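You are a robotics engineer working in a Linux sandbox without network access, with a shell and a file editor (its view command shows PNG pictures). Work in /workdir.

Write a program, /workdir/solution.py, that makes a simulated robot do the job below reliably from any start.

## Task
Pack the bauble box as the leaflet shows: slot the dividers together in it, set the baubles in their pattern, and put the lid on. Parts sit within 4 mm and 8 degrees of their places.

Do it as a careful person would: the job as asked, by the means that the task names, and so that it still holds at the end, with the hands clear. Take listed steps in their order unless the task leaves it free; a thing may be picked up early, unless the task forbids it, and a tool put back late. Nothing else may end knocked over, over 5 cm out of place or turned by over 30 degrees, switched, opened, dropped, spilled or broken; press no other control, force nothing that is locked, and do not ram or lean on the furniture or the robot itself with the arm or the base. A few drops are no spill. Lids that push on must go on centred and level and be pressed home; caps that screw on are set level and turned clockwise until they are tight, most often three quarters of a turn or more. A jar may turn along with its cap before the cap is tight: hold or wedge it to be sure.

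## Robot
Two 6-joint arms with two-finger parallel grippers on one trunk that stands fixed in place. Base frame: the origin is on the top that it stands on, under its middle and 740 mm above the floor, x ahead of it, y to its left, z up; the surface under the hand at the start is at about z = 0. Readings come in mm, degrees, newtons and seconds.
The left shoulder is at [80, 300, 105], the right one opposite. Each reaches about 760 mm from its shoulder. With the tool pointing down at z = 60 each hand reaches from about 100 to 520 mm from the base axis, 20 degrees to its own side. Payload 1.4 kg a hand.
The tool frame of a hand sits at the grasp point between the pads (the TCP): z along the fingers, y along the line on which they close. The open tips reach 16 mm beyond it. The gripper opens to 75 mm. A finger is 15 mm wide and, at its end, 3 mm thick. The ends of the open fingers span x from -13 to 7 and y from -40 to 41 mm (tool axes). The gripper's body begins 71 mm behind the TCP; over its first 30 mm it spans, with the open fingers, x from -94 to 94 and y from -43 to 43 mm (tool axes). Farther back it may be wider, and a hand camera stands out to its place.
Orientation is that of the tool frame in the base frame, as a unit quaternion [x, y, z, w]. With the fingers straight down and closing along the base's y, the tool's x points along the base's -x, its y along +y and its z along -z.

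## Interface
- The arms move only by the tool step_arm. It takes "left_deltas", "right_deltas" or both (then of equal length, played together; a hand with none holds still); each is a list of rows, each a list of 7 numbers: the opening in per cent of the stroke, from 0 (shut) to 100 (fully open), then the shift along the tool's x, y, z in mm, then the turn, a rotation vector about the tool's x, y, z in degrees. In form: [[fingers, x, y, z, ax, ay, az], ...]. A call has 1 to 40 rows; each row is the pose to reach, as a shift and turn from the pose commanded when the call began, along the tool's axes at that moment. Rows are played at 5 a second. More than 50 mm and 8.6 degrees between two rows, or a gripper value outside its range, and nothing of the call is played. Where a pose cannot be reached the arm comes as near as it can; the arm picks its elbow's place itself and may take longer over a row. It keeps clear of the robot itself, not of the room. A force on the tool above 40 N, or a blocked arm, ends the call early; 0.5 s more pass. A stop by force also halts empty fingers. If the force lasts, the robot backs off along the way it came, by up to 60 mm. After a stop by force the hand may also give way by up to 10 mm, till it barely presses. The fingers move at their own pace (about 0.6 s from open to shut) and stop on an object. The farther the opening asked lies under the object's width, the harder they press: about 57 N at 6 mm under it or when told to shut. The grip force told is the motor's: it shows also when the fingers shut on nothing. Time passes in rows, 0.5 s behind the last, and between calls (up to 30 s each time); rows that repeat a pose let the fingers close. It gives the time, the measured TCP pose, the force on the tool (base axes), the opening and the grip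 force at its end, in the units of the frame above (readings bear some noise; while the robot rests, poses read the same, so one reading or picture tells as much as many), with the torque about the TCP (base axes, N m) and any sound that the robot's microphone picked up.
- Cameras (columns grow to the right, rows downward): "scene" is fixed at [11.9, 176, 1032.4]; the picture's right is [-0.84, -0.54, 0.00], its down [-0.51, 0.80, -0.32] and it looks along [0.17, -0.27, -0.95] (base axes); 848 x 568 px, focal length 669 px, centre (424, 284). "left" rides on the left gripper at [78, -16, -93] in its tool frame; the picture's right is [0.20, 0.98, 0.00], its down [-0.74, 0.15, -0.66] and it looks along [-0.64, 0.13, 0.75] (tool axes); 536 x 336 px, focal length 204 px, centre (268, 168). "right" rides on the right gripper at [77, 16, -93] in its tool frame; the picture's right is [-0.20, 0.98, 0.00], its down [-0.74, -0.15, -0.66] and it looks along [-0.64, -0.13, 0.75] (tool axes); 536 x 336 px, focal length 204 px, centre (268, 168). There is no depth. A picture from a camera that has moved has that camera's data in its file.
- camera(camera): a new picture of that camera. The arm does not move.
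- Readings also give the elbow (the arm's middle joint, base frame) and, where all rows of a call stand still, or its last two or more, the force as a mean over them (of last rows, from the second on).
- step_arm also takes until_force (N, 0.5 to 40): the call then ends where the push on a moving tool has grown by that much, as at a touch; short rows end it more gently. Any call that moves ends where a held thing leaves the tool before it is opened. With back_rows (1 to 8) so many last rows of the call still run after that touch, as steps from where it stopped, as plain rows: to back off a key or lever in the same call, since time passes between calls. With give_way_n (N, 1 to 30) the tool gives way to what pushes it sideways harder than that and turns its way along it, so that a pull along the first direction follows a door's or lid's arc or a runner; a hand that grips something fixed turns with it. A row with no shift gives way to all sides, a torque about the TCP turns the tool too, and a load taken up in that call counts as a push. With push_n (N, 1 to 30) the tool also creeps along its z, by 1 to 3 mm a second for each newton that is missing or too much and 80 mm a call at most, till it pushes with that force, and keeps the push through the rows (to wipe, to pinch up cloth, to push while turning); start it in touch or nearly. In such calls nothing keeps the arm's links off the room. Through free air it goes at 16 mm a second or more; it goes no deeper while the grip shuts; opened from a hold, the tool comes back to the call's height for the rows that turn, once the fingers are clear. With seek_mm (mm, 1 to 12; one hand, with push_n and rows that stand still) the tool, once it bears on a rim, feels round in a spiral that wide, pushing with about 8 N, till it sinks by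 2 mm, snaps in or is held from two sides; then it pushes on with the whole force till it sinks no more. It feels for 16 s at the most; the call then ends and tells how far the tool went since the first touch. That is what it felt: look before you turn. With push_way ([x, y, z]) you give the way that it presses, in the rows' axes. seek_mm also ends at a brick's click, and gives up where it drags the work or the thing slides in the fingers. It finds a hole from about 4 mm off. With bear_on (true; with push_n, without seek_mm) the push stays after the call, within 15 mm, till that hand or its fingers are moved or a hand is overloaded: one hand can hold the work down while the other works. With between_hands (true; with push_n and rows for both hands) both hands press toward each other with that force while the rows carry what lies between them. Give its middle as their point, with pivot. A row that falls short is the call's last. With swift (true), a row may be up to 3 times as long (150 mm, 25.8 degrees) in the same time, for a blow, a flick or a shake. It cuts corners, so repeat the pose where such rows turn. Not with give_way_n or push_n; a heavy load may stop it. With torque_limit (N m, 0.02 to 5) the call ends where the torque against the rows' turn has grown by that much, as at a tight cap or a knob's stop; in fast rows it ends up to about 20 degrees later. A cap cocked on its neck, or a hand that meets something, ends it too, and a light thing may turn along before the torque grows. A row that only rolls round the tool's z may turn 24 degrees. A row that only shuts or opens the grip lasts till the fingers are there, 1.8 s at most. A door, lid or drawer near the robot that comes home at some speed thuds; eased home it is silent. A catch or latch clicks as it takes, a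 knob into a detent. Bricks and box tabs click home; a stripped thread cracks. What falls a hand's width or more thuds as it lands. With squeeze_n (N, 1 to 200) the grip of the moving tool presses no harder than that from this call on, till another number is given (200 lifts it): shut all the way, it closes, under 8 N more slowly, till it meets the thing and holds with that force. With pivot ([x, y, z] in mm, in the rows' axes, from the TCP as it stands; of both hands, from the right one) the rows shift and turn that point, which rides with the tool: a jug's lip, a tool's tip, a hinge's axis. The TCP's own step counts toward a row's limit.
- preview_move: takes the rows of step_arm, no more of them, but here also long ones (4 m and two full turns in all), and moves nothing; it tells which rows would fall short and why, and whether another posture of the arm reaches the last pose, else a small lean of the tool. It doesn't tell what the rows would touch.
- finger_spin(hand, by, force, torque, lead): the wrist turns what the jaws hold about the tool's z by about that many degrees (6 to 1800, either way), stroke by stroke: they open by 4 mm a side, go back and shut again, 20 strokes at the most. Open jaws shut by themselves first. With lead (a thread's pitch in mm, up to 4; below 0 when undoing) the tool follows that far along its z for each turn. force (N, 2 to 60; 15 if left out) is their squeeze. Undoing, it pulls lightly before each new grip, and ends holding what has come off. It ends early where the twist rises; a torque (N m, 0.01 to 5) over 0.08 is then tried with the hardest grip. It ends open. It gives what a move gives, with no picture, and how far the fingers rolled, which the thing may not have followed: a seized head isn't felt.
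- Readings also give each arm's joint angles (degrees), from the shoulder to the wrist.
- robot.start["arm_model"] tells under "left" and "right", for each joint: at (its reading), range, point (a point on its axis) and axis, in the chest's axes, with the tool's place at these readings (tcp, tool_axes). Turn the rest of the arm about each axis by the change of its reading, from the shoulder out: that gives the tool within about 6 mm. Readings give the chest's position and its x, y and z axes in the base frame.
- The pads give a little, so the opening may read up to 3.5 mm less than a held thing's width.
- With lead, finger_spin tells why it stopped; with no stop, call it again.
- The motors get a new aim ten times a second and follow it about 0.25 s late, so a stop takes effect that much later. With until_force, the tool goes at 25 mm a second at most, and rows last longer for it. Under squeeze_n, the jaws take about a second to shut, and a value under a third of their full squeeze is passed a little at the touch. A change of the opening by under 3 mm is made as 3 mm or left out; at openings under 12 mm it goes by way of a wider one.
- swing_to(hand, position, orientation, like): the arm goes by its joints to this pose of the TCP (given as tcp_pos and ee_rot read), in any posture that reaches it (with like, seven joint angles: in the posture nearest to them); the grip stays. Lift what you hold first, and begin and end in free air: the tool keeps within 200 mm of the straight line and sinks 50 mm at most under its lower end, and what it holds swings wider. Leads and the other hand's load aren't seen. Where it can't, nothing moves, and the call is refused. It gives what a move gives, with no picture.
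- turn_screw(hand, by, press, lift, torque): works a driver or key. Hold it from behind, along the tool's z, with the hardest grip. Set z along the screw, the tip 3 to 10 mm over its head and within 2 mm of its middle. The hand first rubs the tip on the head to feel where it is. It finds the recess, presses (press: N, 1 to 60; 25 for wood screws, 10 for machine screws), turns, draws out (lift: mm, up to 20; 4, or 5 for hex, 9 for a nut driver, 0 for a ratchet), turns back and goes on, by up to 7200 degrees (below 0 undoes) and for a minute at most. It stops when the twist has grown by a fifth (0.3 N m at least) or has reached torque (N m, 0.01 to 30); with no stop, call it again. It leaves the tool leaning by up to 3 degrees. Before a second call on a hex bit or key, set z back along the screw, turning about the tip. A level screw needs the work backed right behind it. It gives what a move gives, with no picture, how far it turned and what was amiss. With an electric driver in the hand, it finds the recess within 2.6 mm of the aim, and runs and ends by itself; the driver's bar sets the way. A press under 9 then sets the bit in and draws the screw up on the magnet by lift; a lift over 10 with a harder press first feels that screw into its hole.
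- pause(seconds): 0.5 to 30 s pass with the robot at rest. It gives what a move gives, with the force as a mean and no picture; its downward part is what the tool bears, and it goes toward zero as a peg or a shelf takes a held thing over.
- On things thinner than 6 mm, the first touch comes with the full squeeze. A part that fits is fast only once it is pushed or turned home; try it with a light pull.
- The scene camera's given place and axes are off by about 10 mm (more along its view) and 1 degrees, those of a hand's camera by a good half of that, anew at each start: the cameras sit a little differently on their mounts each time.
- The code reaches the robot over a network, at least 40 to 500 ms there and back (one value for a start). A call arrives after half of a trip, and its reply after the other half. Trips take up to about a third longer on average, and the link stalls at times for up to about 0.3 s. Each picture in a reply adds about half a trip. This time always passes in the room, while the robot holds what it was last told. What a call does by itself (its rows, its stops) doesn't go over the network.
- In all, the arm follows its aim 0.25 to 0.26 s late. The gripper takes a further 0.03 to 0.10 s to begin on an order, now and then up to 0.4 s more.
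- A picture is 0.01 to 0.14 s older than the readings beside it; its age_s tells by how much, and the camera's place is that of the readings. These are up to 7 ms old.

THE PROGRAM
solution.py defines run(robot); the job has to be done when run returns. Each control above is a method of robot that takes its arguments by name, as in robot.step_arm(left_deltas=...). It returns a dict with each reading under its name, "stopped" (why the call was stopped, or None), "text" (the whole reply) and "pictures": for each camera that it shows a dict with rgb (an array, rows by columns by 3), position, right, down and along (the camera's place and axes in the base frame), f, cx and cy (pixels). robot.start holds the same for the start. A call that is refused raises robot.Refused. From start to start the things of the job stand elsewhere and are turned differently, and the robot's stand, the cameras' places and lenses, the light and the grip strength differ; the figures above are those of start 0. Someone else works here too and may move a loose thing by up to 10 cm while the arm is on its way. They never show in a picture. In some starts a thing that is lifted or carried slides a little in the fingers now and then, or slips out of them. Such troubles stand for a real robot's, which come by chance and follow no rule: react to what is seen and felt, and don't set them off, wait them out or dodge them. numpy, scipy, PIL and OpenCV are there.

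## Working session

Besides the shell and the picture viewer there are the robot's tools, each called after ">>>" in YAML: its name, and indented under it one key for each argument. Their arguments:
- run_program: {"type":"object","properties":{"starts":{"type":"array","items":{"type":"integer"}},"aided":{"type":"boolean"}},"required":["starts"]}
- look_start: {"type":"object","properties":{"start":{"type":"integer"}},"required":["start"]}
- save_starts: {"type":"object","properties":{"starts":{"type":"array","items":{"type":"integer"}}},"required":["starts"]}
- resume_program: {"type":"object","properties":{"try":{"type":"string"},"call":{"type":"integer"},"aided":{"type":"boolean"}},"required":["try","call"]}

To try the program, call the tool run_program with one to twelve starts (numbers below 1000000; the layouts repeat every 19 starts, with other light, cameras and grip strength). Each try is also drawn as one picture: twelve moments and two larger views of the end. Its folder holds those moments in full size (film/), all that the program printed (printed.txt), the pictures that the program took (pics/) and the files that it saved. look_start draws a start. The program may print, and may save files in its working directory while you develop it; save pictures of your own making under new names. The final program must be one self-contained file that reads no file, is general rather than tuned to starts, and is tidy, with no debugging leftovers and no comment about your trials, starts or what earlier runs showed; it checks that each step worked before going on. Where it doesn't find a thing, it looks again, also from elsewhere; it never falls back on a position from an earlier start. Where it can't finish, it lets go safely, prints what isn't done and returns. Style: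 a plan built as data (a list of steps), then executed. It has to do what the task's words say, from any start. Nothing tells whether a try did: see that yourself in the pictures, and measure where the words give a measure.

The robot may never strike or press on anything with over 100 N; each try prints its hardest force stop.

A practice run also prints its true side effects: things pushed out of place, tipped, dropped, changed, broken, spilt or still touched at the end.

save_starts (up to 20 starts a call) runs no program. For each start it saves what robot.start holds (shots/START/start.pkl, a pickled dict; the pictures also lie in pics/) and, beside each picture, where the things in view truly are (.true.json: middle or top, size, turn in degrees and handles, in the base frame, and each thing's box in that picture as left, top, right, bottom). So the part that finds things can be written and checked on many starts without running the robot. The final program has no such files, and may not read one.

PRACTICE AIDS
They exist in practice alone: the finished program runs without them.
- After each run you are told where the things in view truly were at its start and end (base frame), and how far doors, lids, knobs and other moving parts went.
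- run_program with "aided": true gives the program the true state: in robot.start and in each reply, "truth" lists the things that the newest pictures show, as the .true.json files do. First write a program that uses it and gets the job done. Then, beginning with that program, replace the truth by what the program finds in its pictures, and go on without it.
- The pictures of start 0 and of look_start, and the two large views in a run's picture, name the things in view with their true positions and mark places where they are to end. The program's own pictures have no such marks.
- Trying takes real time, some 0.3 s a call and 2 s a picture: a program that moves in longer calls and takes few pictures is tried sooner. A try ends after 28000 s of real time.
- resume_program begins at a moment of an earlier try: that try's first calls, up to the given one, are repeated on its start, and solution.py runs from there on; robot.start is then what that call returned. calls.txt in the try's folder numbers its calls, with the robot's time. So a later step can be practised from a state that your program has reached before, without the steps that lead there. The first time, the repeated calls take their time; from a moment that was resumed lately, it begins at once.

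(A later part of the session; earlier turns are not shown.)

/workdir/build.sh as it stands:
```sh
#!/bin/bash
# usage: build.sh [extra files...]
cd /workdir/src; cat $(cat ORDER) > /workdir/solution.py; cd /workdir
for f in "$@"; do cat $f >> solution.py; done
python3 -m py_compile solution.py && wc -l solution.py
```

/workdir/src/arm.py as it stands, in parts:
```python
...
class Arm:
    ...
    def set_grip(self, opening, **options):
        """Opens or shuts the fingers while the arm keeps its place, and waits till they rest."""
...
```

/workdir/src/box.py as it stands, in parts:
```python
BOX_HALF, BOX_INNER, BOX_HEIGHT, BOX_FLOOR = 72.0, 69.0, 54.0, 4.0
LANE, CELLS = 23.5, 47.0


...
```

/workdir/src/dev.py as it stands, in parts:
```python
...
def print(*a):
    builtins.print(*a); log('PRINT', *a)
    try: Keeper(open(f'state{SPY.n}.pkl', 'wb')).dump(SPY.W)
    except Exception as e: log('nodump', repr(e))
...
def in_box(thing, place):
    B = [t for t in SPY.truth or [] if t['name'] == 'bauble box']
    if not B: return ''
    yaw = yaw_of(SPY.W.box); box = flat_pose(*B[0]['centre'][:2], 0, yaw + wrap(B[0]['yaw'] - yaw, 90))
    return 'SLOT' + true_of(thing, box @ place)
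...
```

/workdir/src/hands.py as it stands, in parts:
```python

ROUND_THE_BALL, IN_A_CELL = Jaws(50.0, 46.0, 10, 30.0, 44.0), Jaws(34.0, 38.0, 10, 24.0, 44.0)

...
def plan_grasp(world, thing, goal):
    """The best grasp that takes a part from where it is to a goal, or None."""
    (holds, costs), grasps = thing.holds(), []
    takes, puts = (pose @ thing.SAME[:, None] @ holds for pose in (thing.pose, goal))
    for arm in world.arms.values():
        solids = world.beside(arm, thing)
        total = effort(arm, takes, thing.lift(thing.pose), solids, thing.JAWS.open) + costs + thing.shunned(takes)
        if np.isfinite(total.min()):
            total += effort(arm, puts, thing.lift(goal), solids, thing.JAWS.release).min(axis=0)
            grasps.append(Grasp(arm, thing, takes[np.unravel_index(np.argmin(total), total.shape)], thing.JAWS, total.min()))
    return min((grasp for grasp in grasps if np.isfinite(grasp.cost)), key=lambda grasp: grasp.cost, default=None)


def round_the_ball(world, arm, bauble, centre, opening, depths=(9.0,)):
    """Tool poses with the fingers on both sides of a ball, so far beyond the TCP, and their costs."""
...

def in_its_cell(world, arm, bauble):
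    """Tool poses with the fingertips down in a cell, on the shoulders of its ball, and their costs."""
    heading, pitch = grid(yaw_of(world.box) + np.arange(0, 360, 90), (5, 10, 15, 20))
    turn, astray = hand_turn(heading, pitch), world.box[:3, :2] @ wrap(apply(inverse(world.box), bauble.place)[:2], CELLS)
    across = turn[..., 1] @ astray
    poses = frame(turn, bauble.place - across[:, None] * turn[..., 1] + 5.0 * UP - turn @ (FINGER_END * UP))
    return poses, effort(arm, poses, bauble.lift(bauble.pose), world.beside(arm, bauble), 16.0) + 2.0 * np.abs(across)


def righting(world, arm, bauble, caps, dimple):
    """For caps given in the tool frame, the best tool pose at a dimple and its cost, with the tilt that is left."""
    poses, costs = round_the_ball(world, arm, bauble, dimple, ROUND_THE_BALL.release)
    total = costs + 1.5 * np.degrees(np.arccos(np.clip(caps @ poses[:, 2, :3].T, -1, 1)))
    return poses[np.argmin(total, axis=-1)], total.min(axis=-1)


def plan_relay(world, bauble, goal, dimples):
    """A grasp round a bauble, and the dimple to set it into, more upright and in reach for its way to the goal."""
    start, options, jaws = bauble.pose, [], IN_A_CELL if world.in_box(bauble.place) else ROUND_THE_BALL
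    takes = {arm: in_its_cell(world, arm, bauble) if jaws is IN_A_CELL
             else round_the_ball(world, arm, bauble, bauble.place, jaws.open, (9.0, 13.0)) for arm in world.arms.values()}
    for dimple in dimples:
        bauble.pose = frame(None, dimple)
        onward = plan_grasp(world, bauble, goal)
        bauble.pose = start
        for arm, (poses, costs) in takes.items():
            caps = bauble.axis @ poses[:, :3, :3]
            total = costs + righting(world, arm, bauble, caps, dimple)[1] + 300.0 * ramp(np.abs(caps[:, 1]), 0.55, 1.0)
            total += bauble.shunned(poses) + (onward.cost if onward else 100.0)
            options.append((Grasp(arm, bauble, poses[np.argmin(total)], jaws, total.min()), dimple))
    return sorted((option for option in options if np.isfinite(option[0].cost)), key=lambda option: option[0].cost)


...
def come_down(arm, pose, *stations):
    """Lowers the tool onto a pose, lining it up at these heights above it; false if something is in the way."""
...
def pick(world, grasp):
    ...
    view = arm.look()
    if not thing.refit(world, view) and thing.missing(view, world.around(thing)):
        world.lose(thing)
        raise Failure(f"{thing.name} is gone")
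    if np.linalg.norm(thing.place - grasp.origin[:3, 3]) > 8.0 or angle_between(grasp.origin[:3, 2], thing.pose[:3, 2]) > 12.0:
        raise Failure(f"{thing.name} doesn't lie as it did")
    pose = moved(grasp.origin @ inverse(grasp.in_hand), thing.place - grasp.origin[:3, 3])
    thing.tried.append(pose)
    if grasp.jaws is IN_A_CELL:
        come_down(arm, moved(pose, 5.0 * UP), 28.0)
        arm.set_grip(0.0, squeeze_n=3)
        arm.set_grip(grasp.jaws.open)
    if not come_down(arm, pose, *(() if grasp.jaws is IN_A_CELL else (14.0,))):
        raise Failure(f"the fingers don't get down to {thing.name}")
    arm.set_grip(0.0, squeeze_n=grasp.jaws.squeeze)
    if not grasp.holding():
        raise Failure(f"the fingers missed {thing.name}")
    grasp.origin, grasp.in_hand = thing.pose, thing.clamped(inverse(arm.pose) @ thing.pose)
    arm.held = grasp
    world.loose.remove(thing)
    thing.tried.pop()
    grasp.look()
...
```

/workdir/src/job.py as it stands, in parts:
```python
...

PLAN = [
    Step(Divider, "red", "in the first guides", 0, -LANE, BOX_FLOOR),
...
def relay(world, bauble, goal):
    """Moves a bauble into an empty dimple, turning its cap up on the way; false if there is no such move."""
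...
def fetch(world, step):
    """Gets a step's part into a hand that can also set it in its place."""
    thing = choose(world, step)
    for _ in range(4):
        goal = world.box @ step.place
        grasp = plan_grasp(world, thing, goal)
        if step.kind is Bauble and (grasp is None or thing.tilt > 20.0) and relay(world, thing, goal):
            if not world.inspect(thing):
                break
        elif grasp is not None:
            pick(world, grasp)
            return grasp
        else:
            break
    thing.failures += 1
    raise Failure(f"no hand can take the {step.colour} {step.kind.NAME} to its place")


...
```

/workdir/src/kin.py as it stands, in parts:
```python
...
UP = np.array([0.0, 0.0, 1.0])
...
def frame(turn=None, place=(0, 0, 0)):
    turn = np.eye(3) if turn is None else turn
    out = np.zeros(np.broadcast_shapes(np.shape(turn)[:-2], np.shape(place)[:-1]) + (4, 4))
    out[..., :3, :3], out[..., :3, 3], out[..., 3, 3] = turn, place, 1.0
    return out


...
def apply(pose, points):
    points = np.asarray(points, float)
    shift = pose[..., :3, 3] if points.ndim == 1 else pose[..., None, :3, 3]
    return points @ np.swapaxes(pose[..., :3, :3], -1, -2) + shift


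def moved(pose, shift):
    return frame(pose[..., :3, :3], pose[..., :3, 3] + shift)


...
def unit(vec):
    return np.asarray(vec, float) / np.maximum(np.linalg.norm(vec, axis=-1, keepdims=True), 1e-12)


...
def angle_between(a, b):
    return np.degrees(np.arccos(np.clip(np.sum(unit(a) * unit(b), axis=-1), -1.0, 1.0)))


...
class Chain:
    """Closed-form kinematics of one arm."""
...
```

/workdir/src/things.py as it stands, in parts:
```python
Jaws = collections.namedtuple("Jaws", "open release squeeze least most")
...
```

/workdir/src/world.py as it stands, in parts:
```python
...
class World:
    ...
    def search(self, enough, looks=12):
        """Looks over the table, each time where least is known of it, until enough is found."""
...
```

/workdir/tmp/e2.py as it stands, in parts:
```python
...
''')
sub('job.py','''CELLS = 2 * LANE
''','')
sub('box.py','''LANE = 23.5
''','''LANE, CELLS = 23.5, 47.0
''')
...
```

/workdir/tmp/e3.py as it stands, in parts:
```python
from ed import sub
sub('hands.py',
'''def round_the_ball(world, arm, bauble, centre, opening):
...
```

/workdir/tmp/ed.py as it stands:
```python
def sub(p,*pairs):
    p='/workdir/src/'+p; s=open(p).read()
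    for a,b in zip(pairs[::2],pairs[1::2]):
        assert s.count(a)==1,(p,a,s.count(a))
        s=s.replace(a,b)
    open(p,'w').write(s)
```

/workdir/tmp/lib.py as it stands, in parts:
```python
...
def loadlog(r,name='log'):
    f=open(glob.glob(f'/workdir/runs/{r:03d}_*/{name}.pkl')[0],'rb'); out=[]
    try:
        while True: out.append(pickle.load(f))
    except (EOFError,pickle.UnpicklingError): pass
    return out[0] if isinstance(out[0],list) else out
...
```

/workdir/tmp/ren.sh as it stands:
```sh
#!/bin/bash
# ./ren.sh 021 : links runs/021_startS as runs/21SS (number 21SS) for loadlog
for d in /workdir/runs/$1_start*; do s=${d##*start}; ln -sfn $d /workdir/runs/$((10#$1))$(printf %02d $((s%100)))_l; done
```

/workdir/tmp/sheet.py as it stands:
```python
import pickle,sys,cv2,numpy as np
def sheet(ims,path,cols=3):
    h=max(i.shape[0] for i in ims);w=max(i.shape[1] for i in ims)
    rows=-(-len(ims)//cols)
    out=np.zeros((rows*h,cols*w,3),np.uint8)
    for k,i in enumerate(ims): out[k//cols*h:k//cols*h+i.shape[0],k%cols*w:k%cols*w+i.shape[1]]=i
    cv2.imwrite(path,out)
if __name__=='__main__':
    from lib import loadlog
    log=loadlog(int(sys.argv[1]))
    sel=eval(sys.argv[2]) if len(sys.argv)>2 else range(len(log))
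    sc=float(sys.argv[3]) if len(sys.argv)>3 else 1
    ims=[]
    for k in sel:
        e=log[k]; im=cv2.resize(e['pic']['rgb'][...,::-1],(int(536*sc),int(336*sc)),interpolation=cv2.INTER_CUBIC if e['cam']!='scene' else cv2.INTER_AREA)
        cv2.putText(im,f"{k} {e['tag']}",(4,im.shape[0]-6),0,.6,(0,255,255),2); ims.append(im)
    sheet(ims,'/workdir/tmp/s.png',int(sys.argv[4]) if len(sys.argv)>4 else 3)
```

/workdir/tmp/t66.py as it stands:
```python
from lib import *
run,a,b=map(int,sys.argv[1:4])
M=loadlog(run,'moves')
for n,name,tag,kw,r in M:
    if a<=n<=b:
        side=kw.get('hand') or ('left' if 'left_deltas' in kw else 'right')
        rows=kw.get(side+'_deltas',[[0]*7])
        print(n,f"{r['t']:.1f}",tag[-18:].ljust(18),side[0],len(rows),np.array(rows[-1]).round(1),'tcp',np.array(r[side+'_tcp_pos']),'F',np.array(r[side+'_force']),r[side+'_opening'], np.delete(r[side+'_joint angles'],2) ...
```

```bash
cd /workdir/tmp && cat > e4.py <<'E'
from ed import sub
sub('hands.py',
'''    if grasp.jaws is IN_A_CELL:
        come_down(arm, moved(pose, 5.0 * UP), 28.0)
        arm.set_grip(0.0, squeeze_n=3)
        arm.set_grip(grasp.jaws.open)
    if not come_down(arm, pose, *(() if grasp.jaws is IN_A_CELL else (14.0,))):
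''','''    if not come_down(arm, pose, 24.0 if world.in_box(thing.place) else 14.0):
''','Jaws(34.0, 38.0, 10, 24.0, 44.0)','Jaws(33.0, 38.0, 6, 20.0, 44.0)','+ 5.0 * UP - turn','+ 10.0 * UP - turn')
E
python3 e4.py; cd ..; ./build.sh src/dev.py
```

```text
2433 solution.py
```

>>> resume_program:
  try: "022_start20"
  call: 365
  aided: true

```text
start 20: the program ran to its end; ended at 1023 s after 195 calls; force stops 0; side effects: none; picture: runs/024_start20/film.png
truly, at the start (base frame, mm): bauble box middle [302.0, 149.0, 27.0], turned -137.0 degrees; red divider middle [402.0, 393.0, 26.0], turned -90.0 degrees; red divider middle [450.0, 392.0, 26.0], turned -90.0 degrees; green divider middle [417.0, -105.0, 26.0], turned -92.0 degrees; green divider middle [465.0, -107.0, 26.0], turned -92.0 degrees; silver bauble middle [233.0, -162.0, 33.0], turned -92.0 degrees; gold bauble middle [169.0, -42.0, 21.0], turned -23.0 degrees; gold bauble middle [135.0, -190.0, 21.0], turned -173.0 degrees; gold bauble middle [357.0, -167.0, 33.0], turned -92.0 degrees; gold bauble middle [300.0, -36.0, 33.0], turned -92.0 degrees; red bauble middle [297.0, -100.0, 33.0], turned -92.0 degrees; red bauble middle [362.0, -39.0, 33.0], turned -92.0 degrees; red bauble middle [295.0, -164.0, 33.0], turned -92.0 degrees; red bauble middle [359.0, -103.0, 33.0], turned -92.0 degrees; window lid middle [272.0, 457.0, 37.0], turned -36.0 degrees; parts board middle [330.0, 393.0, 8.0], turned -90.0 degrees
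truly, at the end (base frame, mm): bauble box middle [303.0, 147.0, 27.0], turned -137.0 degrees; red divider middle [319.0, 129.0, 24.0], turned -137.0 degrees; red divider middle [287.0, 163.0, 24.0], turned -137.0 degrees; green divider middle [286.0, 131.0, 24.0], turned -47.0 degrees; green divider middle [320.0, 161.0, 24.0], turned -47.0 degrees; silver bauble middle [301.0, 147.0, 25.0], turned -49.0 degrees; gold bauble middle [270.0, 180.0, 25.0], turned 10.0 degrees; gold bauble middle [335.0, 111.0, 25.0], turned -128.0 degrees; gold bauble middle [269.0, 116.0, 25.0], turned -49.0 degrees; gold bauble middle [337.0, 178.0, 25.0], turned -70.0 degrees; red bauble middle [305.0, 211.0, 25.0], turned -51.0 degrees; red bauble middle [301.0, 81.0, 25.0], turned -79.0 degrees; red bauble middle [375.0, 145.0, 25.0], turned -48.0 degrees; red bauble middle [237.0, 149.0, 25.0], turned -61.0 degrees; window lid middle [303.0, 146.0, 58.0], turned -137.0 degrees; parts board middle [330.0, 393.0, 8.0], turned -90.0 degrees
pink lid on the box: the red bauble in the second corner doesn't sit right
red bauble in the second corner: the fingers missed the red bauble
red bauble in the second corner: the fingers missed the red bauble
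red bauble in the second corner: the fingers missed the red bauble
red bauble in the second corner: the fingers missed the red bauble
Not done: red bauble in the second corner
end t 1022.4 pics 64
```

```bash
cd /workdir && grep -v "sits True" runs/024_start20/dev.txt | cut -c1-200 | sed -n 14,70p; cd tmp; ./ren.sh 024; python3 t66.py 2420 84 94
```

```text
 824.4 #82 p35     dimple [237.4 -34.8  30. ] [239.4 -33.8  30. ]
 828.4 #84 p36     refit True [372.9 144.8  22.2] | est-true [1.  0.7 0. ] tilt 21/20 raw 21 ev 3.06 True 0.72 0.6 0.87
 833.1 #86 p36       line come_down z 48 miss [-0.4 -0.2  4.4] [ 0.2  0.1 -0.2] F [ 0.8 -0.2  5.3]
 835.3 #88 p36      down [-0.4 -0.3  4.3]
 839.1 #91 p36   pick EXC left the red bauble cost 27 rel 34 open 17.6 [ 27.2  12.9 106.3  47.9  84.1 -19.4]
 839.1 #91 p36   relay EXC
 839.1 #91 p36 STEP red bauble in the second corner EXC
 839.1 #91 p36 PRINT red bauble in the second corner: the fingers missed the red bauble
 845.8 #94 p36   recover None
 848.8 #96 p37     refit True [372.2 143.3  22.6] | est-true [0.3 0.3 0.4] tilt 21/20 raw 21 ev 5.93 True 1.0 0.9 0.81
 848.8 #96 p37   inspect the red bauble True [372.2 143.3  22.6] | est-true [0.3 0.3 0.4] tilt 21/20
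 854.9 #98 p38     dimple [237.4 -34.8  30. ] [239.4 -32.8  30. ]
 858.0 #100 p39     refit True [373.6 144.7  22.4] | est-true [1.7 1.6 0.2] tilt 21/20 raw 21 ev 7.93 True 0.75 0.71 0.94
 865.0 #104 p39      down [ 0.5 -0.6  3.3]
 868.7 #107 p39   pick EXC left the red bauble cost 32 rel 29 open 17.6 [ 25.3  17.3 100.6  59.6  98.   67.5]
 868.7 #107 p39   relay EXC
 868.7 #107 p39 STEP red bauble in the second corner EXC
 868.7 #107 p39 PRINT red bauble in the second corner: the fingers missed the red bauble
 875.4 #110 p39   recover None
 878.3 #112 p40     refit True [371.7 144.8  22.6] | est-true [-0.2  0.7  0.4] tilt 22/21 raw 22 ev 10.68 True 1.0 0.93 0.81
 878.3 #112 p40   inspect the red bauble True [371.7 144.8  22.6] | est-true [-0.2  0.7  0.4] tilt 22/21
 883.8 #114 p41     dimple [237.4 -34.8  30. ] [239.4 -31.8  30. ]
 889.9 #116 p42     refit False [371.7 144.8  22.6] | est-true [-0.2  0.7  0.4] tilt 22/21 raw 22 ev 10.68 False 0.58 0.91 0.41
 896.8 #120 p42      down [-0.1 -0.   3.1]
 900.1 #123 p42   pick EXC left the red bauble cost 30 rel 16 open 19.8 [  29.2   17.6  100.2   66.3   79.9 -108.7]
 900.1 #123 p42   relay EXC
 900.1 #123 p42 STEP red bauble in the second corner EXC
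 900.1 #123 p42 PRINT red bauble in the second corner: the fingers missed the red bauble
 909.5 #127 p42   recover None
 912.5 #129 p43     refit True [372.6 143.4  22.5] | est-true [-0.2  0.4  0.3] tilt 22/25 raw 22 ev 12.32 True 1.0 0.87 0.83
 912.5 #129 p43   inspect the red bauble True [372.6 143.4  22.5] | est-true [-0.2  0.4  0.3] tilt 22/25
 917.4 #131 p44     dimple [237.4 -34.8  30. ] [238.4 -32.8  30. ]
 920.8 #133 p45     refit True [374.2 144.3  22.6] | est-true [1.3 1.3 0.3] tilt 22/25 raw 22 ev 12.32 True 0.68 0.83 0.85
 925.5 #135 p45       line come_down z 48 miss [-0.5 -0.5  3.8] [-0.2  0.2  0.2] F [ 1.6 -1.1  4.8]
 927.6 #137 p45      down [-0.6 -0.5  3.1]
 930.1 #138 p45   pick EXC left the red bauble cost 67 rel 39 open 0.0 [ 30.5  13.9 104.5  55.8 107.8  72. ]
 930.1 #138 p45   relay EXC
 930.1 #138 p45 STEP red bauble in the second corner EXC
 930.1 #138 p45 PRINT red bauble in the second corner: the fingers missed the red bauble
 936.7 #141 p45   recover None
 945.1 #147 p48   sits False (np.float64(53.96060364532445), np.float64(0.6543292595176454)) SLOT| est-true [-5.6 -0.3  0. ] tilt 0/30
 945.1 #147 p48 STEP red bauble in the second corner None
 969.1 #165 p57   sits False (np.float64(54.52931671602962), np.float64(0.5381240867445826)) SLOT| est-true [-5.6 -0.3  0. ] tilt 0/30
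 979.0 #171 p60     refit True [273.  456.9  17.4] | est-true [1.2 0.  1.4] tilt 1/0 dyaw 0.3 
 979.0 #171 p60   inspect the pink lid True [273.  456.9  17.4] | est-true [1.2 0.  1.4] tilt 1/0 dyaw 0.3
 983.7 #173 p61     refit True [271.9 457.2  17.2] | est-true [-0.1  0.2  1.2] tilt 0/0 dyaw 0.2 
 988.9 #175 p61      down [-0.6 -0.5 -0.1]
 991.5 #178 p62     held open 22.7 [-1.8  0.1 38.1] | est-true [ 1.4 -0.4  1.1] tilt 0/0 dyaw 0.1 
 995.2 #179 p62   pick None left the pink lid cost 1 rel 1 open 22.7 [-37.9   7.2  94.5  80.   90.6   6.8]
 999.1 #181 p63     held open 22.7 [-1.8  0.  38.1] | est-true [-0.4  2.2  0.7] tilt 1/1 dyaw 0.1 
 999.1 #181 p63   over True [ 36.1  12.6  88.5  81.   88.7 -20.5]
1009.2 #187 p63       press [301.8 148.8  72.9] after [302.3 149.3  75.2]
1009.2 #187 p63   slide_home True
1014.9 #191 p64     refit True [303.5 148.4  38.4] | est-true [0.6 2.4 1.4] tilt 0/0 dyaw -0.4 
1014.9 #191 p64 STEP pink lid on the box None
1022.4 #193 p64 PRINT Not done: red bauble in the second corner
85 831.1 pick/come_down     l 6 [44.  10.6 -1.3 38.1  0.4 -0.2 -0.1] tcp [369.9 141.7  74.1] F [-0.8 -0.7  0.3] 32.6 
86 833.1 pick/come_down     l 6 [44.   5.9 -4.  23.1 -0.2  0.1  0.1] tcp [368.5 139.1  55.2] F [ 0.8 -0.2  5.3] 32.6 
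87 834.2 pick/come_down     l 1 [44.   0.2  1.1 -0.  -0.   0.   0.6] tcp [368.6 139.3  55.2] F [ 0.4 -0.9  5.9] 32.6 
88 835.3 pick/come_down     l 1 [44.  -0.3 -0.9  0.1  0.3 -0.1 -0.3] tcp [368.6 139.2  55.1] F [-0.2  0.7  4.6] 32.6 
89 836.9 relay/pick         l 1 [ 0.  -4.8  0.2 -9.5 -0.  -0.8 -0.2] tcp [369.9 140.8  58.2] F [0.8 0.1 0.7] 19.8 
90 838.0 relay/pick         l 1 [0. 0. 0. 0. 0. 0. 0.] tcp [368.4 139.8  58.3] F [ 2.7 -0.4  4.2] 17.6 
91 839.1 relay/pick         l 1 [0. 0. 0. 0. 0. 0. 0.] tcp [368.6 140.   58.4] F [0.6 0.2 3. ] 17.6 
92 840.7 recover            l 1 [31.5 -0.4  0.6 -3.3 -0.1 -0.1  0. ] tcp [368.7 140.3  58.6] F [-1.3  0.6  0.1] 23.7 
93 842.3 recover            l 4 [ 31.5 -10.9   2.6 -34.1  -0.4  -1.   -0. ] tcp [368.4 141.4  86.3] F [ 0.8  0.5 -2.1] 23.7 
94 845.8 recover            l 13 [  31.5  267.9  141.8 -213.2  -35.3   -7.1  -81.3] tcp [257.5 471.3 214.9] F [1.7 1.1 1.2] 23.7 
```

```bash
cd /workdir/tmp && cat > e5.py <<'E'
from ed import sub
import re
p='/workdir/src/hands.py'; s=open(p).read()
a=s.index('def in_its_cell'); b=s.index('def righting(')
open(p,'w').write(s[:a]+s[b:])
sub('hands.py',
'''ROUND_THE_BALL, IN_A_CELL = Jaws(50.0, 46.0, 10, 30.0, 44.0), Jaws(33.0, 38.0, 6, 20.0, 44.0)''','''ROUND_THE_BALL = Jaws(50.0, 46.0, 10, 30.0, 44.0)''',
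'''    start, options, jaws = bauble.pose, [], IN_A_CELL if world.in_box(bauble.place) else ROUND_THE_BALL
    takes = {arm: in_its_cell(world, arm, bauble) if jaws is IN_A_CELL
             else round_the_ball(world, arm, bauble, bauble.place, jaws.open, (9.0, 13.0)) for arm in world.arms.values()}
''','''    start, options, jaws = bauble.pose, [], ROUND_THE_BALL
    takes = {arm: round_the_ball(world, arm, bauble, bauble.place, jaws.open, (9.0, 13.0)) for arm in world.arms.values()}
''',
'''    takes, puts = (pose @ thing.SAME[:, None] @ holds for pose in (thing.pose, goal))
''','''    takes, puts = (pose @ thing.SAME[:, None] @ holds for pose in (thing.pose, goal))
    jaws = thing.JAWS._replace(open=thing.JAWS.release - 2.0) if world.in_box(thing.place) else thing.JAWS
''','solids, thing.JAWS.open) + costs','solids, jaws.open) + costs','solids, thing.JAWS.release).min','solids, jaws.release).min','total.shape)], thing.JAWS, total','total.shape)], jaws, total',
'24.0 if world.in_box(thing.place) else 14.0','20.0 if world.in_box(thing.place) else 14.0')
sub('box.py','''LANE, CELLS = 23.5, 47.0
''','''LANE = 23.5
''')
sub('job.py','''PLAN = [''','''CELLS = 2 * LANE
PLAN = [''',
'''        if step.kind is Bauble and (grasp is None or thing.tilt > 20.0) and relay(world, thing, goal):''',
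'''        awkward = step.kind is Bauble and not world.in_box(thing.place) and (grasp is None or thing.tilt > 20.0)
        if awkward and relay(world, thing, goal):''')
E
python3 e5.py; cd ..; ./build.sh src/dev.py
```

```text
2426 solution.py
```

>>> resume_program:
  try: "022_start20"
  call: 365
  aided: true

```text
start 20: the program ran to its end; ended at 961 s after 162 calls; force stops 0; side effects: none; picture: runs/025_start20/film.png
truly, at the start (base frame, mm): bauble box middle [302.0, 149.0, 27.0], turned -137.0 degrees; red divider middle [402.0, 393.0, 26.0], turned -90.0 degrees; red divider middle [450.0, 392.0, 26.0], turned -90.0 degrees; green divider middle [417.0, -105.0, 26.0], turned -92.0 degrees; green divider middle [465.0, -107.0, 26.0], turned -92.0 degrees; silver bauble middle [233.0, -162.0, 33.0], turned -92.0 degrees; gold bauble middle [169.0, -42.0, 21.0], turned -23.0 degrees; gold bauble middle [135.0, -190.0, 21.0], turned -173.0 degrees; gold bauble middle [357.0, -167.0, 33.0], turned -92.0 degrees; gold bauble middle [300.0, -36.0, 33.0], turned -92.0 degrees; red bauble middle [297.0, -100.0, 33.0], turned -92.0 degrees; red bauble middle [362.0, -39.0, 33.0], turned -92.0 degrees; red bauble middle [295.0, -164.0, 33.0], turned -92.0 degrees; red bauble middle [359.0, -103.0, 33.0], turned -92.0 degrees; window lid middle [272.0, 457.0, 37.0], turned -36.0 degrees; parts board middle [330.0, 393.0, 8.0], turned -90.0 degrees
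truly, at the end (base frame, mm): bauble box middle [302.0, 147.0, 27.0], turned -138.0 degrees; red divider middle [317.0, 129.0, 24.0], turned -138.0 degrees; red divider middle [286.0, 164.0, 24.0], turned -138.0 degrees; green divider middle [285.0, 131.0, 24.0], turned -48.0 degrees; green divider middle [319.0, 162.0, 24.0], turned -50.0 degrees; silver bauble middle [300.0, 147.0, 25.0], turned -50.0 degrees; gold bauble middle [269.0, 180.0, 25.0], turned 9.0 degrees; gold bauble middle [333.0, 111.0, 25.0], turned -128.0 degrees; gold bauble middle [267.0, 116.0, 25.0], turned -50.0 degrees; gold bauble middle [335.0, 178.0, 25.0], turned -70.0 degrees; red bauble middle [304.0, 212.0, 25.0], turned -51.0 degrees; red bauble middle [299.0, 80.0, 25.0], turned -80.0 degrees; red bauble middle [368.0, 139.0, 25.0], turned -62.0 degrees; red bauble middle [235.0, 149.0, 25.0], turned -61.0 degrees; window lid middle [301.0, 146.0, 58.0], turned -138.0 degrees; parts board middle [330.0, 393.0, 8.0], turned -90.0 degrees
pink lid on the box: the red bauble in the second corner doesn't sit right
red bauble in the second corner: the fingers missed the red bauble
red bauble in the second corner: the fingers missed the red bauble
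red bauble in the second corner: no hand can take the red bauble to its place
red bauble in the second corner: no hand can take the red bauble to its place
Not done: red bauble in the second corner
end t 960.7 pics 58
```

```bash
cd /workdir; grep -v "sits True" runs/025_start20/dev.txt | cut -c1-200 | sed -n 8,50p; cd tmp; ./ren.sh 025; python3 t66.py 2520 78 100 j
```

```text
 785.8 #61 p26     box [303.  149.2  -0.5] yaw -136.8 tilt 0.7 lanes 1.0 ([302.0, 147.0, 27.0], -138.0)
 806.3 #75 p33   sits False (np.float64(41.19616542420965), np.float64(1.1209017762513762)) SLOT| est-true [-4.6 -0.5  0. ] tilt 0/20
 806.3 #75 p33 STEP pink lid on the box EXC
 806.3 #75 p33 PRINT pink lid on the box: the red bauble in the second corner doesn't sit right
 811.2 #76 p33   recover None
 814.2 #78 p34     refit True [372.8 145.6  22.3] | est-true [0.9 1.5 0.1] tilt 21/20 raw 21 ev 2.97 True 0.6 1.0 0.81
 814.2 #78 p34   inspect the red bauble True [372.8 145.6  22.3] | est-true [0.9 1.5 0.1] tilt 21/20
 818.5 #80 p35     refit True [373.1 145.8  22.8] | est-true [1.1 1.7 0.7] tilt 20/20 raw 20 ev 4.79 True 0.92 0.76 0.92
 825.2 #84 p35      down [-0.9 -0.7  2.8]
 827.4 #86 p35   pick EXC left the red bauble cost 19 rel 35 open 0.0 [ 24.2  14.2 104.2  47.9  85.8   6.3]
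 827.4 #86 p35 STEP red bauble in the second corner EXC
 827.4 #86 p35 PRINT red bauble in the second corner: the fingers missed the red bauble
 833.7 #89 p35   recover None
 836.8 #91 p36     refit True [367.8 141.4  22.2] | est-true [1.8 2.3 0.1] tilt 20/31 raw 20 ev 4.22 True 0.95 0.77 0.87
 836.8 #91 p36   inspect the red bauble True [367.8 141.4  22.2] | est-true [1.8 2.3 0.1] tilt 20/31
 842.3 #93 p37     refit True [368.8 141.7  21.9] | est-true [ 2.8  2.6 -0.3] tilt 20/31 raw 20 ev 4.22 True 0.63 0.61 0.9
 849.0 #97 p37      down [ 0.7 -1.4  0.8]
 850.5 #98 p37   pick EXC left the red bauble cost 11 rel 35 open 0.0 [ 19.6  15.8 103.9  49.2  67.8 -23.6]
 850.5 #98 p37 STEP red bauble in the second corner EXC
 850.5 #98 p37 PRINT red bauble in the second corner: the fingers missed the red bauble
 857.3 #101 p37   recover None
 860.2 #103 p38     refit True [368.2 141.6  22.4] | est-true [ 1.   1.2 -0.1] tilt 33/31 raw 33 ev 4.71 True 0.93 0.89 0.85
 860.2 #103 p38   inspect the red bauble True [368.2 141.6  22.4] | est-true [ 1.   1.2 -0.1] tilt 33/31
 860.2 #103 p38 STEP red bauble in the second corner EXC
 860.2 #103 p38 PRINT red bauble in the second corner: no hand can take the red bauble to its place
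 864.4 #104 p38   recover None
 868.3 #106 p39     refit True [368.9 142.3  22.1] | est-true [ 1.7  1.9 -0.4] tilt 33/31 raw 33 ev 7.90 True 0.48 0.76 0.83
 868.3 #106 p39   inspect the red bauble True [368.9 142.3  22.1] | est-true [ 1.7  1.9 -0.4] tilt 33/31
 868.3 #106 p39 STEP red bauble in the second corner EXC
 868.3 #106 p39 PRINT red bauble in the second corner: no hand can take the red bauble to its place
 873.4 #107 p39   recover None
 881.8 #113 p42     box [304.1 148.3  -0. ] yaw -137.0 tilt 0.1 lanes 1.0 ([302.0, 147.0, 27.0], -138.0)
 881.8 #113 p42   sits False (np.float64(39.81256787451683), np.float64(3.240231487635539)) SLOT| est-true [0.4 4.5 0. ] tilt 0/31
 881.8 #113 p42 STEP red bauble in the second corner None
 884.4 #115 p43     box [304.2 148.2  -0.4] yaw -137.0 tilt 0.1 lanes 1.0 ([302.0, 147.0, 27.0], -138.0)
 886.8 #117 p44     box [303.9 148.7  -0.2] yaw -136.9 tilt 0.1 lanes 1.0 ([302.0, 147.0, 27.0], -138.0)
 889.5 #119 p45     box [303.9 148.2   0.1] yaw -136.9 tilt 0.1 lanes 1.0 ([302.0, 147.0, 27.0], -138.0)
 892.1 #121 p46     box [304.  148.5  -0.6] yaw -137.0 tilt 0.1 lanes 1.0 ([302.0, 147.0, 27.0], -138.0)
 894.7 #123 p47     box [304.1 149.   -0.8] yaw -137.0 tilt 0.1 lanes 1.0 ([302.0, 147.0, 27.0], -138.0)
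 900.3 #127 p49     box [304.  148.2  -0.1] yaw -136.9 tilt 0.1 lanes 1.0 ([302.0, 147.0, 27.0], -138.0)
 902.7 #129 p50     box [303.8 148.   -0.3] yaw -136.8 tilt 0.1 lanes 1.0 ([302.0, 147.0, 27.0], -138.0)
 905.9 #131 p51   sits False (np.float64(44.48733528718718), np.float64(1.9601701985044973)) SLOT| est-true [0.4 4.5 0. ] tilt 0/31
 908.6 #133 p52     box [304.3 147.7   1.5] yaw -137.0 tilt 0.3 lanes 1.0 ([302.0, 147.0, 27.0], -138.0)
79 818.5 do/pick            l 11 [ 21.3  20.4 -20.9 -25.6   1.6 -30.3  53.6] tcp [377.4 139.8 120.6] F [-2.5  2.  -0.9] 17.6 [24.7 12.  91.9 59.2 87.1  6. ]
81 821.2 pick/come_down     l 6 [21.3 12.5  1.7 40.6  0.7 -0.  -0.4] tcp [377.6 139.5  78.4] F [1.5 0.1 1.4] 17.6 [ 24.7  13.  100.3  49.9  87.    6.1]
82 823.1 pick/come_down     l 5 [21.3  6.   2.4 19.4 -0.4 -0.   0.1] tcp [376.7 138.3  62.5] F [ 1.5 -1.3  4.9] 17.6 [ 24.8  13.4 103.5  46.   86.8   6.1]
83 824.1 pick/come_down     l 1 [21.3 -1.1  2.3 -1.9 -0.3 -0.4 -0.1] tcp [376.9 138.9  62.5] F [ 3.2 -1.6  5. ] 17.6 [ 24.7  13.4 103.6  46.   86.8   6.1]
84 825.2 pick/come_down     l 1 [21.3 -0.9 -0.1 -2.   0.  -0.4 -0. ] tcp [377.  139.1  62.5] F [ 1.2 -1.   3.6] 17.6 [ 24.6  13.4 103.5  46.   86.8   6.1]
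85 826.3 do/pick            l 1 [ 0.  -2.1 -3.5 -4.5  0.7  0.1 -0.2] tcp [376.7 138.7  62.7] F [-1.3 -0.5  0. ] 5.8 [ 24.7  13.3 103.5  46.   86.7   6.1]
86 827.4 do/pick            l 1 [0. 0. 0. 0. 0. 0. 0.] tcp [377.3 138.3  62.9] F [ 0.2 -0.2 -0.5] 0.0 [ 24.7  13.3 103.5  45.9  86.7   6.1]
87 829.0 recover            l 1 [24.  -0.6 -0.7 -0.2  0.1 -0.2  0.1] tcp [377.2 138.2  62.9] F [-0.9  0.4 -0.2] 17.6 [ 24.7  13.3 103.5  45.9  86.7   6.1]
88 830.7 recover            l 4 [ 24.  -10.7  -2.1 -30.    0.1  -0.9   0. ] tcp [377.1 138.4  86.3] F [-1.  -0.1 -1.8] 17.9 [24.7 12.4 99.2 51.3 86.7  6.1]
89 833.7 recover            l 11 [  24.   175.6  256.6 -204.1  -28.9  -11.2  -53.1] tcp [258.7 469.3 212.8] F [4.5 1.  4.2] 17.9 [-39.8 -15.7  99.5  67.9  90.9  -0.3]
90 836.8 do/inspect         l 10 [  24.   126.1 -303.8   67.6    1.4   47.1  -13.4] tcp [387.3 189.7  86.3] F [ 1.3  0.9 -0.1] 17.9 [ 5.  28.3 83.3 77.5 73.8 56.4]
92 842.3 do/pick            l 16 [ 21.3  56.1 -18.7 -11.8  11.  -16.7 102. ] tcp [373.6 139.3 120.5] F [0.2 0.7 1.8] 15.0 [ 20.1  12.6  92.   60.9  69.  -23.8]
94 845.0 pick/come_down     l 6 [21.3 16.6 12.3 39.1 -0.3  0.1 -0.2] tcp [375.  140.3  77.1] F [ 1.5 -0.6  2.6] 15.0 [ 19.9  13.9 100.3  51.6  69.  -24. ]
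95 846.8 pick/come_down     l 5 [21.3  7.3  4.  18.1 -0.  -0.  -0.2] tcp [376.3 138.3  58.6] F [ 0.7 -1.6  2.6] 15.0 [ 20.1  14.8 103.6  46.9  69.  -23.9]
96 847.9 pick/come_down     l 1 [21.3  1.3 -1.4 -1.9  0.1  0.3  0.2] tcp [374.6 137.6  58.4] F [ 1.9 -0.5  3.3] 15.0 [ 20.2  14.8 103.7  47.   68.6 -24.1]
97 849.0 pick/come_down     l 1 [21.3 -2.4  3.4 -0.3 -0.8 -0.1 -0.4] tcp [376.  138.2  58.2] F [-1.1  0.2  1.3] 15.0 [ 20.   15.  103.5  47.1  68.6 -23.9]
98 850.5 do/pick            l 1 [ 0.  -4.2 -2.1 -3.3  0.5 -1.   0.5] tcp [375.9 137.4  59.5] F [-1.5  1.1 -0.5] 0.0 [ 20.   14.9 103.3  47.2  68.5 -23.9]
99 852.1 recover            l 1 [24.  -0.9 -0.9 -0.8  0.  -0.2  0.1] tcp [375.9 137.2  59.6] F [-0.2  0.  -0.9] 17.9 [ 20.1  14.9 103.3  47.2  68.5 -23.8]
100 853.8 recover            l 4 [ 24.  -14.3  -6.7 -31.9  -0.3  -0.8   0.3] tcp [375.7 137.8  86.8] F [-2.7  0.  -4.3] 17.9 [ 20.   13.9  98.2  53.6  68.5 -23.9]
```

```bash
cd /workdir/tmp && cat > t80.py <<'E'
from lib import *
import re
rows=[]
for run in [2219,2220,2225,2227,2229,2232,2234,2235,2236,2237,2102,2103,2104,2105,2106,2107,2109,2111]:
    L=loadlog(run); M=loadlog(run,'moves')
    for i,e in enumerate(L[:-1]):
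        n=L[i+1]
        if not(e['tag'].endswith('bring_over') and e['held'] and 'bauble' in e['held'][0] and not n['held']): continue
        side=e['cam']; mv=[m for m in M if e['call']<m[0]<n['call'] and side+'_deltas' in m[3]]
        k=[j for j,m in enumerate(mv) if m[3][side+'_deltas'][0][0]>0]
        if not k: continue
        k=k[0]; before=mv[k-1][4]; after=mv[k][4]; ch=Chain(side)
        def pose(r): return frame(Rotation.from_quat(r[side+'_ee_rot']).as_matrix(),r[side+'_tcp_pos'])
        hov=[m for m in M if m[0]<e['call']][-1][4]
        held=apply(e['tool'],e['held'][1][:3,3])
        T=[t for t in e['truth'] if 'bauble' in t['name'] and 'box' not in t['name']]; t=min(T,key=lambda t:np.linalg.norm(t['centre']-held))
        c=e['held'][1][:3,3]; d=apply(pose(before),c)-apply(pose(hov),c)
        rel=np.array(t['centre'])+d
        T=[u for u in n['truth'] if u['name']==t['name']]
        if not T: continue
        u=min(T,key=lambda u:np.linalg.norm(u['centre']-rel))
        fw=unit(e['tool'][:3,0]*[-1,-1,0]); A=np.array([fw,np.cross(UP,fw),UP])
        rows.append((run,i,rel[2]-25,*(A@(u['centre']-rel))[:2],t['tilt'],u['tilt'],*(A@(apply(pose(after),c)-apply(pose(before),c))),angle_between(e['tool'][:3,2],-UP)))
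R=np.array(rows); np.set_printoptions(precision=1)
print(len(R),'height mean/sd',R[:,2].mean(),R[:,2].std()); print(np.sort(R[:,2]))
print('shift',R[:,3:5].mean(0),R[:,3:5].std(0)); print('hand at release',R[:,7:10].mean(0),R[:,7:10].std(0)); print('tilts',np.bincount(R[:,5].astype(int)))
print(R[np.argsort(-np.hypot(R[:,3],R[:,4]))[:14]])
print(R[np.argsort(-R[:,2])[:10]])
E
python3 t80.py
```

```text
157 height mean/sd 0.2822235717813901 0.6427965417848948
[-1.9 -1.6 -1.3 -1.3 -0.9 -0.8 -0.6 -0.5 -0.5 -0.5 -0.5 -0.5 -0.4 -0.4 -0.4 -0.3 -0.3 -0.3 -0.3 -0.3 -0.3 -0.2 -0.2 -0.2 -0.2 -0.2 -0.2 -0.2 -0.2 -0.2 -0.2 -0.2 -0.2 -0.2 -0.2 -0.2 -0.1 -0.1 -0.1
 -0.1 -0.1 -0.1 -0.1 -0.1 -0.1 -0.1 -0.  -0.  -0.  -0.  -0.  -0.  -0.  -0.  -0.   0.   0.   0.1  0.1  0.1  0.1  0.1  0.1  0.1  0.1  0.2  0.2  0.2  0.2  0.2  0.2  0.2  0.2  0.2  0.2  0.2  0.2  0.2
  0.2  0.2  0.3  0.3  0.3  0.3  0.3  0.3  0.3  0.3  0.3  0.3  0.3  0.3  0.3  0.4  0.4  0.4  0.4  0.4  0.4  0.4  0.4  0.4  0.5  0.5  0.5  0.5  0.5  0.5  0.5  0.5  0.5  0.5  0.5  0.5  0.5  0.6  0.6
  0.6  0.6  0.6  0.7  0.7  0.7  0.7  0.7  0.7  0.7  0.7  0.8  0.8  0.8  0.8  0.8  0.8  0.9  0.9  0.9  1.   1.   1.   1.1  1.1  1.1  1.1  1.2  1.3  1.3  1.3  1.6  1.6  1.6  1.8  1.8  1.9  2.   2.
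  2.3]
shift [0.  1.1] [0.9 1. ]
hand at release [ 0.   0.  -0.1] [0.4 0.4 0.4]
tilts [52 74 20  7  2  1  1]
[[2220.    81.     1.6    6.2    4.1    1.    20.     0.5   -0.1   -0.3   25.6]
 [2104.    82.     0.2   -0.5    3.5    1.     0.    -0.4    0.3   -1.1   20.8]
 [2104.    49.     0.9   -2.6    1.9    2.     0.     0.7    0.     2.    31.2]
 [2107.    37.     0.7   -0.4    3.1    2.     0.     0.     0.6    0.3   19.9]
 [2109.    32.     0.7   -2.7    1.2    6.     0.    -0.3    0.4   -0.1   26.1]
 [2219.    49.     0.2    0.7    2.9    2.     0.     0.8    0.6    0.4   35.4]
 [2107.    47.     0.5   -1.4    2.6    3.     0.    -0.4    0.1    0.4   25.9]
 [2227.    52.     0.4    0.6    2.8    1.     0.     0.5    0.7    0.2   20.1]
 [2220.    41.    -0.1   -0.     2.8    0.     0.    -0.5    0.8   -0.2   19.9]
 [2109.    66.     0.3   -0.5    2.7    2.     0.    -0.     0.5    0.3   20.9]
 [2109.    45.    -0.3   -0.3    2.7    1.     0.     0.1    0.6    0.3   20.4]
 [2234.    47.     1.9   -0.2    2.6    0.     0.     0.1   -0.1   -0.1   15.2]
 [2103.    41.     0.4    0.     2.6    1.     0.    -0.     0.1   -0.3   26.2]
 [2234.    37.    -1.9    0.5    2.5    1.     0.    -0.5    0.3   -0.4   20.1]]
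[[2109.    81.     2.3   -0.5    0.6    1.     0.    -0.1   -0.1   -0.4   25.6]
 [2109.    71.     2.    -0.1    2.     1.     0.     0.     0.1    0.    19.9]
 [2104.    42.     2.     0.2    1.8    0.     0.    -0.3    0.1   -0.1   15.5]
 [2234.    47.     1.9   -0.2    2.6    0.     0.     0.1   -0.1   -0.1   15.2]
 [2107.    85.     1.8    0.4    1.4    1.     0.     0.2    0.    -0.2   19.3]
 [2109.    86.     1.8    0.4    0.8    0.     0.     0.4    0.3   -0.2   25.3]
 [2225.    83.     1.6    1.     0.6    0.     0.    -0.2   -0.6   -0.2   19.6]
 [2220.    81.     1.6    6.2    4.1    1.    20.     0.5   -0.1   -0.3   25.6]
 [2232.    78.     1.6    0.5    0.8    1.     0.    -1.8    0.2   -1.8   20.5]
 [2105.    91.     1.3    1.4    0.7    1.     0.    -0.6    0.    -1.2   15.6]]
```

```bash
cd /workdir/tmp && cat > t81.py <<'E'
import re,glob,numpy as np
np.set_printoptions(precision=1,suppress=True)
for f in sorted(glob.glob('/workdir/runs/02[012]_start*/dev.txt')+glob.glob('/workdir/runs/01[6-9]_start*/dev.txt')):
    last=None; out=[]
    for l in open(f):
        if 'pick ' in l and 'held' not in l: name=l.split('the ')[1].split(' cost')[0] if 'the ' in l else ''
        if 'inspect' in l: last=None
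        m=re.search(r'held open ([\d.]+) \[([^\]]*)\] \| est-true \[([^\]]*)\] tilt (\d+)/(\d+)(.*)',l)
        if m:
            cur=np.array(m.group(2).split(),float); o=float(m.group(1)); tl=(int(m.group(4)),int(m.group(5)))
            fit=re.search(r'fit \[([^\]]*)\]',m.group(6)); fit=fit and np.array(fit.group(1).split(),float)
            if last is not None:
                d=cur-last[0]
                if np.linalg.norm(d)>2.2 or abs(o-last[1])>0.8 or (abs(tl[0]-tl[1])>4 and o<30) or (fit is not None and np.abs(fit[[1,3,5]]).max()>3): out.append(f"  {l.split()[2]} {name} d {d} open {last[1]}->{o} tilt {last[2]}->{tl} {fit if fit is not None else ''}")
            last=(cur,o,tl)
    print(f.split('/')[3],len(out)); print('\n'.join(out)) if out else 0
E
python3 t81.py; grep -n -B8 -A3 "held thing" ../runs/022_start25/dev.txt | cut -c1-200
```

```text
016_start0 4
  p70 red bauble d [ 0.3 -0.1 -0.2] open 10.9->7.8 tilt (0, 0)->(1, 1) 
  p75 red bauble d [ 0.1  0.1 -0.3] open 12.2->7.5 tilt (0, 2)->(0, 2) 
  p80 red bauble d [-0.2  0.  -0.2] open 12.8->7.8 tilt (0, 2)->(1, 1) 
  p85 pink lid d [-0.1  0.   0.1] open 23.5->22.6 tilt (0, 0)->(0, 0) 
017_start0 0
018_start0 0
019_start0 0
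020_start5 0
021_start3 1
  p24 green divider d [-3.4  0.  -0.4] open 1.4->1.4 tilt (1, 1)->(1, 0) [-0.3 -0.   0.2 -0.  -0.3  0. ]
021_start4 0
021_start5 2
  p52 silver bauble d [-0.3 -0.5 -2.6] open 36.0->36.0 tilt (30, 29)->(2, 2) 
  p97 red bauble d [-0.6 -0.1  0.1] open 7.2->7.2 tilt (0, 5)->(0, 5) 
021_start6 0
021_start7 0
021_start9 1
  p33 silver bauble d [0.1 0.  0.1] open 7.3->7.3 tilt (0, 6)->(0, 6) 
022_start19 0
022_start20 0
022_start25 0
022_start27 1
  p38 silver bauble d [-3.2  0.4 -1. ] open 8.1->8.1 tilt (0, 0)->(0, 0) 
022_start29 0
022_start31 1
  p114 gold bauble d [ 2.3 -0.3 -0.7] open 7.8->7.8 tilt (0, 1)->(0, 1) 
022_start32 1
  p64 red bauble d [ 3.2 -1.   1.4] open 7.6->7.6 tilt (0, 1)->(1, 2) 
022_start33 0
022_start34 1
  p26 green divider d [ 2.3  0.  -2.1] open 1.6->1.6 tilt (0, 0)->(0, 0) [ 0.  -0.   0.2 -0.  -0.2  0. ]
022_start35 2
  p26 green divider d [0. 0. 0.] open 1.7->1.7 tilt (6, 6)->(0, 0) [-0.1 -5.3  0.5  4.1 -0.4  2.1]
  p31 green divider d [ 1.9  0.  -2.8] open 1.4->1.4 tilt (0, 0)->(0, 0) [-0.2  0.  -0.1  0.  -0.7  0. ]
022_start36 1
  p26 green divider d [-3.8  0.  -0.3] open 1.6->1.6 tilt (0, 0)->(3, 2) [-0.1 -0.  -0.1  0.  -0.2  0. ]
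022_start37 1
  p30 green divider d [ 2.   0.  -3.8] open 1.5->1.5 tilt (0, 0)->(0, 0) [-0.   0.   0.1  0.  -0.4  0. ]
145- 437.6 #262 p65   sits True (np.float64(0.984150146011806), np.float64(2.8474662374631556)) SLOT| est-true [0.1 0.  0. ] tilt 0/0
146- 437.6 #262 p65 STEP gold bauble at the fourth side None
147- 440.2 #264 p66     refit True [355.9  43.6  29.9] | est-true [ 0.9 -0.4 -0.1] tilt 0/0 raw 0 ev 3.65 True 1.0 1.0 0.98
148- 440.2 #264 p66   inspect the red bauble True [355.9  43.6  29.9] | est-true [ 0.9 -0.4 -0.1] tilt 0/0
149- 444.9 #266 p67     refit True [356.3  44.   29.6] | est-true [ 1.3 -0.  -0.4] tilt 0/0 raw 0 ev 5.50 True 1.0 0.98 0.89
150- 448.7 #268 p67      down [ 0.5  0.5 -0.7]
151- 451.2 #271 p68     held open 7.8 [ 6.5  0.6 35. ] | est-true [ 1.4  0.5 -0.4] tilt 0/1 
152- 453.6 #272 p68   pick None left the red bauble cost 0 rel 20 open 7.8 [41.4 14.6 89.4 56.5 89.9  1.4]
153: 455.7 #273 p68    ! stopped in row 5 (left hand): the held thing left the tool; the commanded pose is now the measured one heard: thud stopped in row 5 (left hand): the held thing left the tool; 
154- 455.7 #273 p68   over True [ 33.7 -11.1 101.6  58.1  89.5   0.1]
155- 455.7 #273 p68 STEP red bauble in the first corner EXC
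156: 455.7 #273 p68 PRINT red bauble in the first corner: the left arm stopped: stopped in row 5 (left hand): the held thing left the tool; the commanded pose is now the measured one
157- 466.2 #280 p70   recover None
158- 469.0 #282 p71     refit True [357.3  71.2  33.9] | est-true [ 1.8 -0.4 -0.5] tilt 31/31 raw 31 ev 2.17 True 0.77 0.93 0.84
159- 469.0 #282 p71   inspect the red bauble True [357.3  71.2  33.9] | est-true [ 1.8 -0.4 -0.5] tilt 31/31
```

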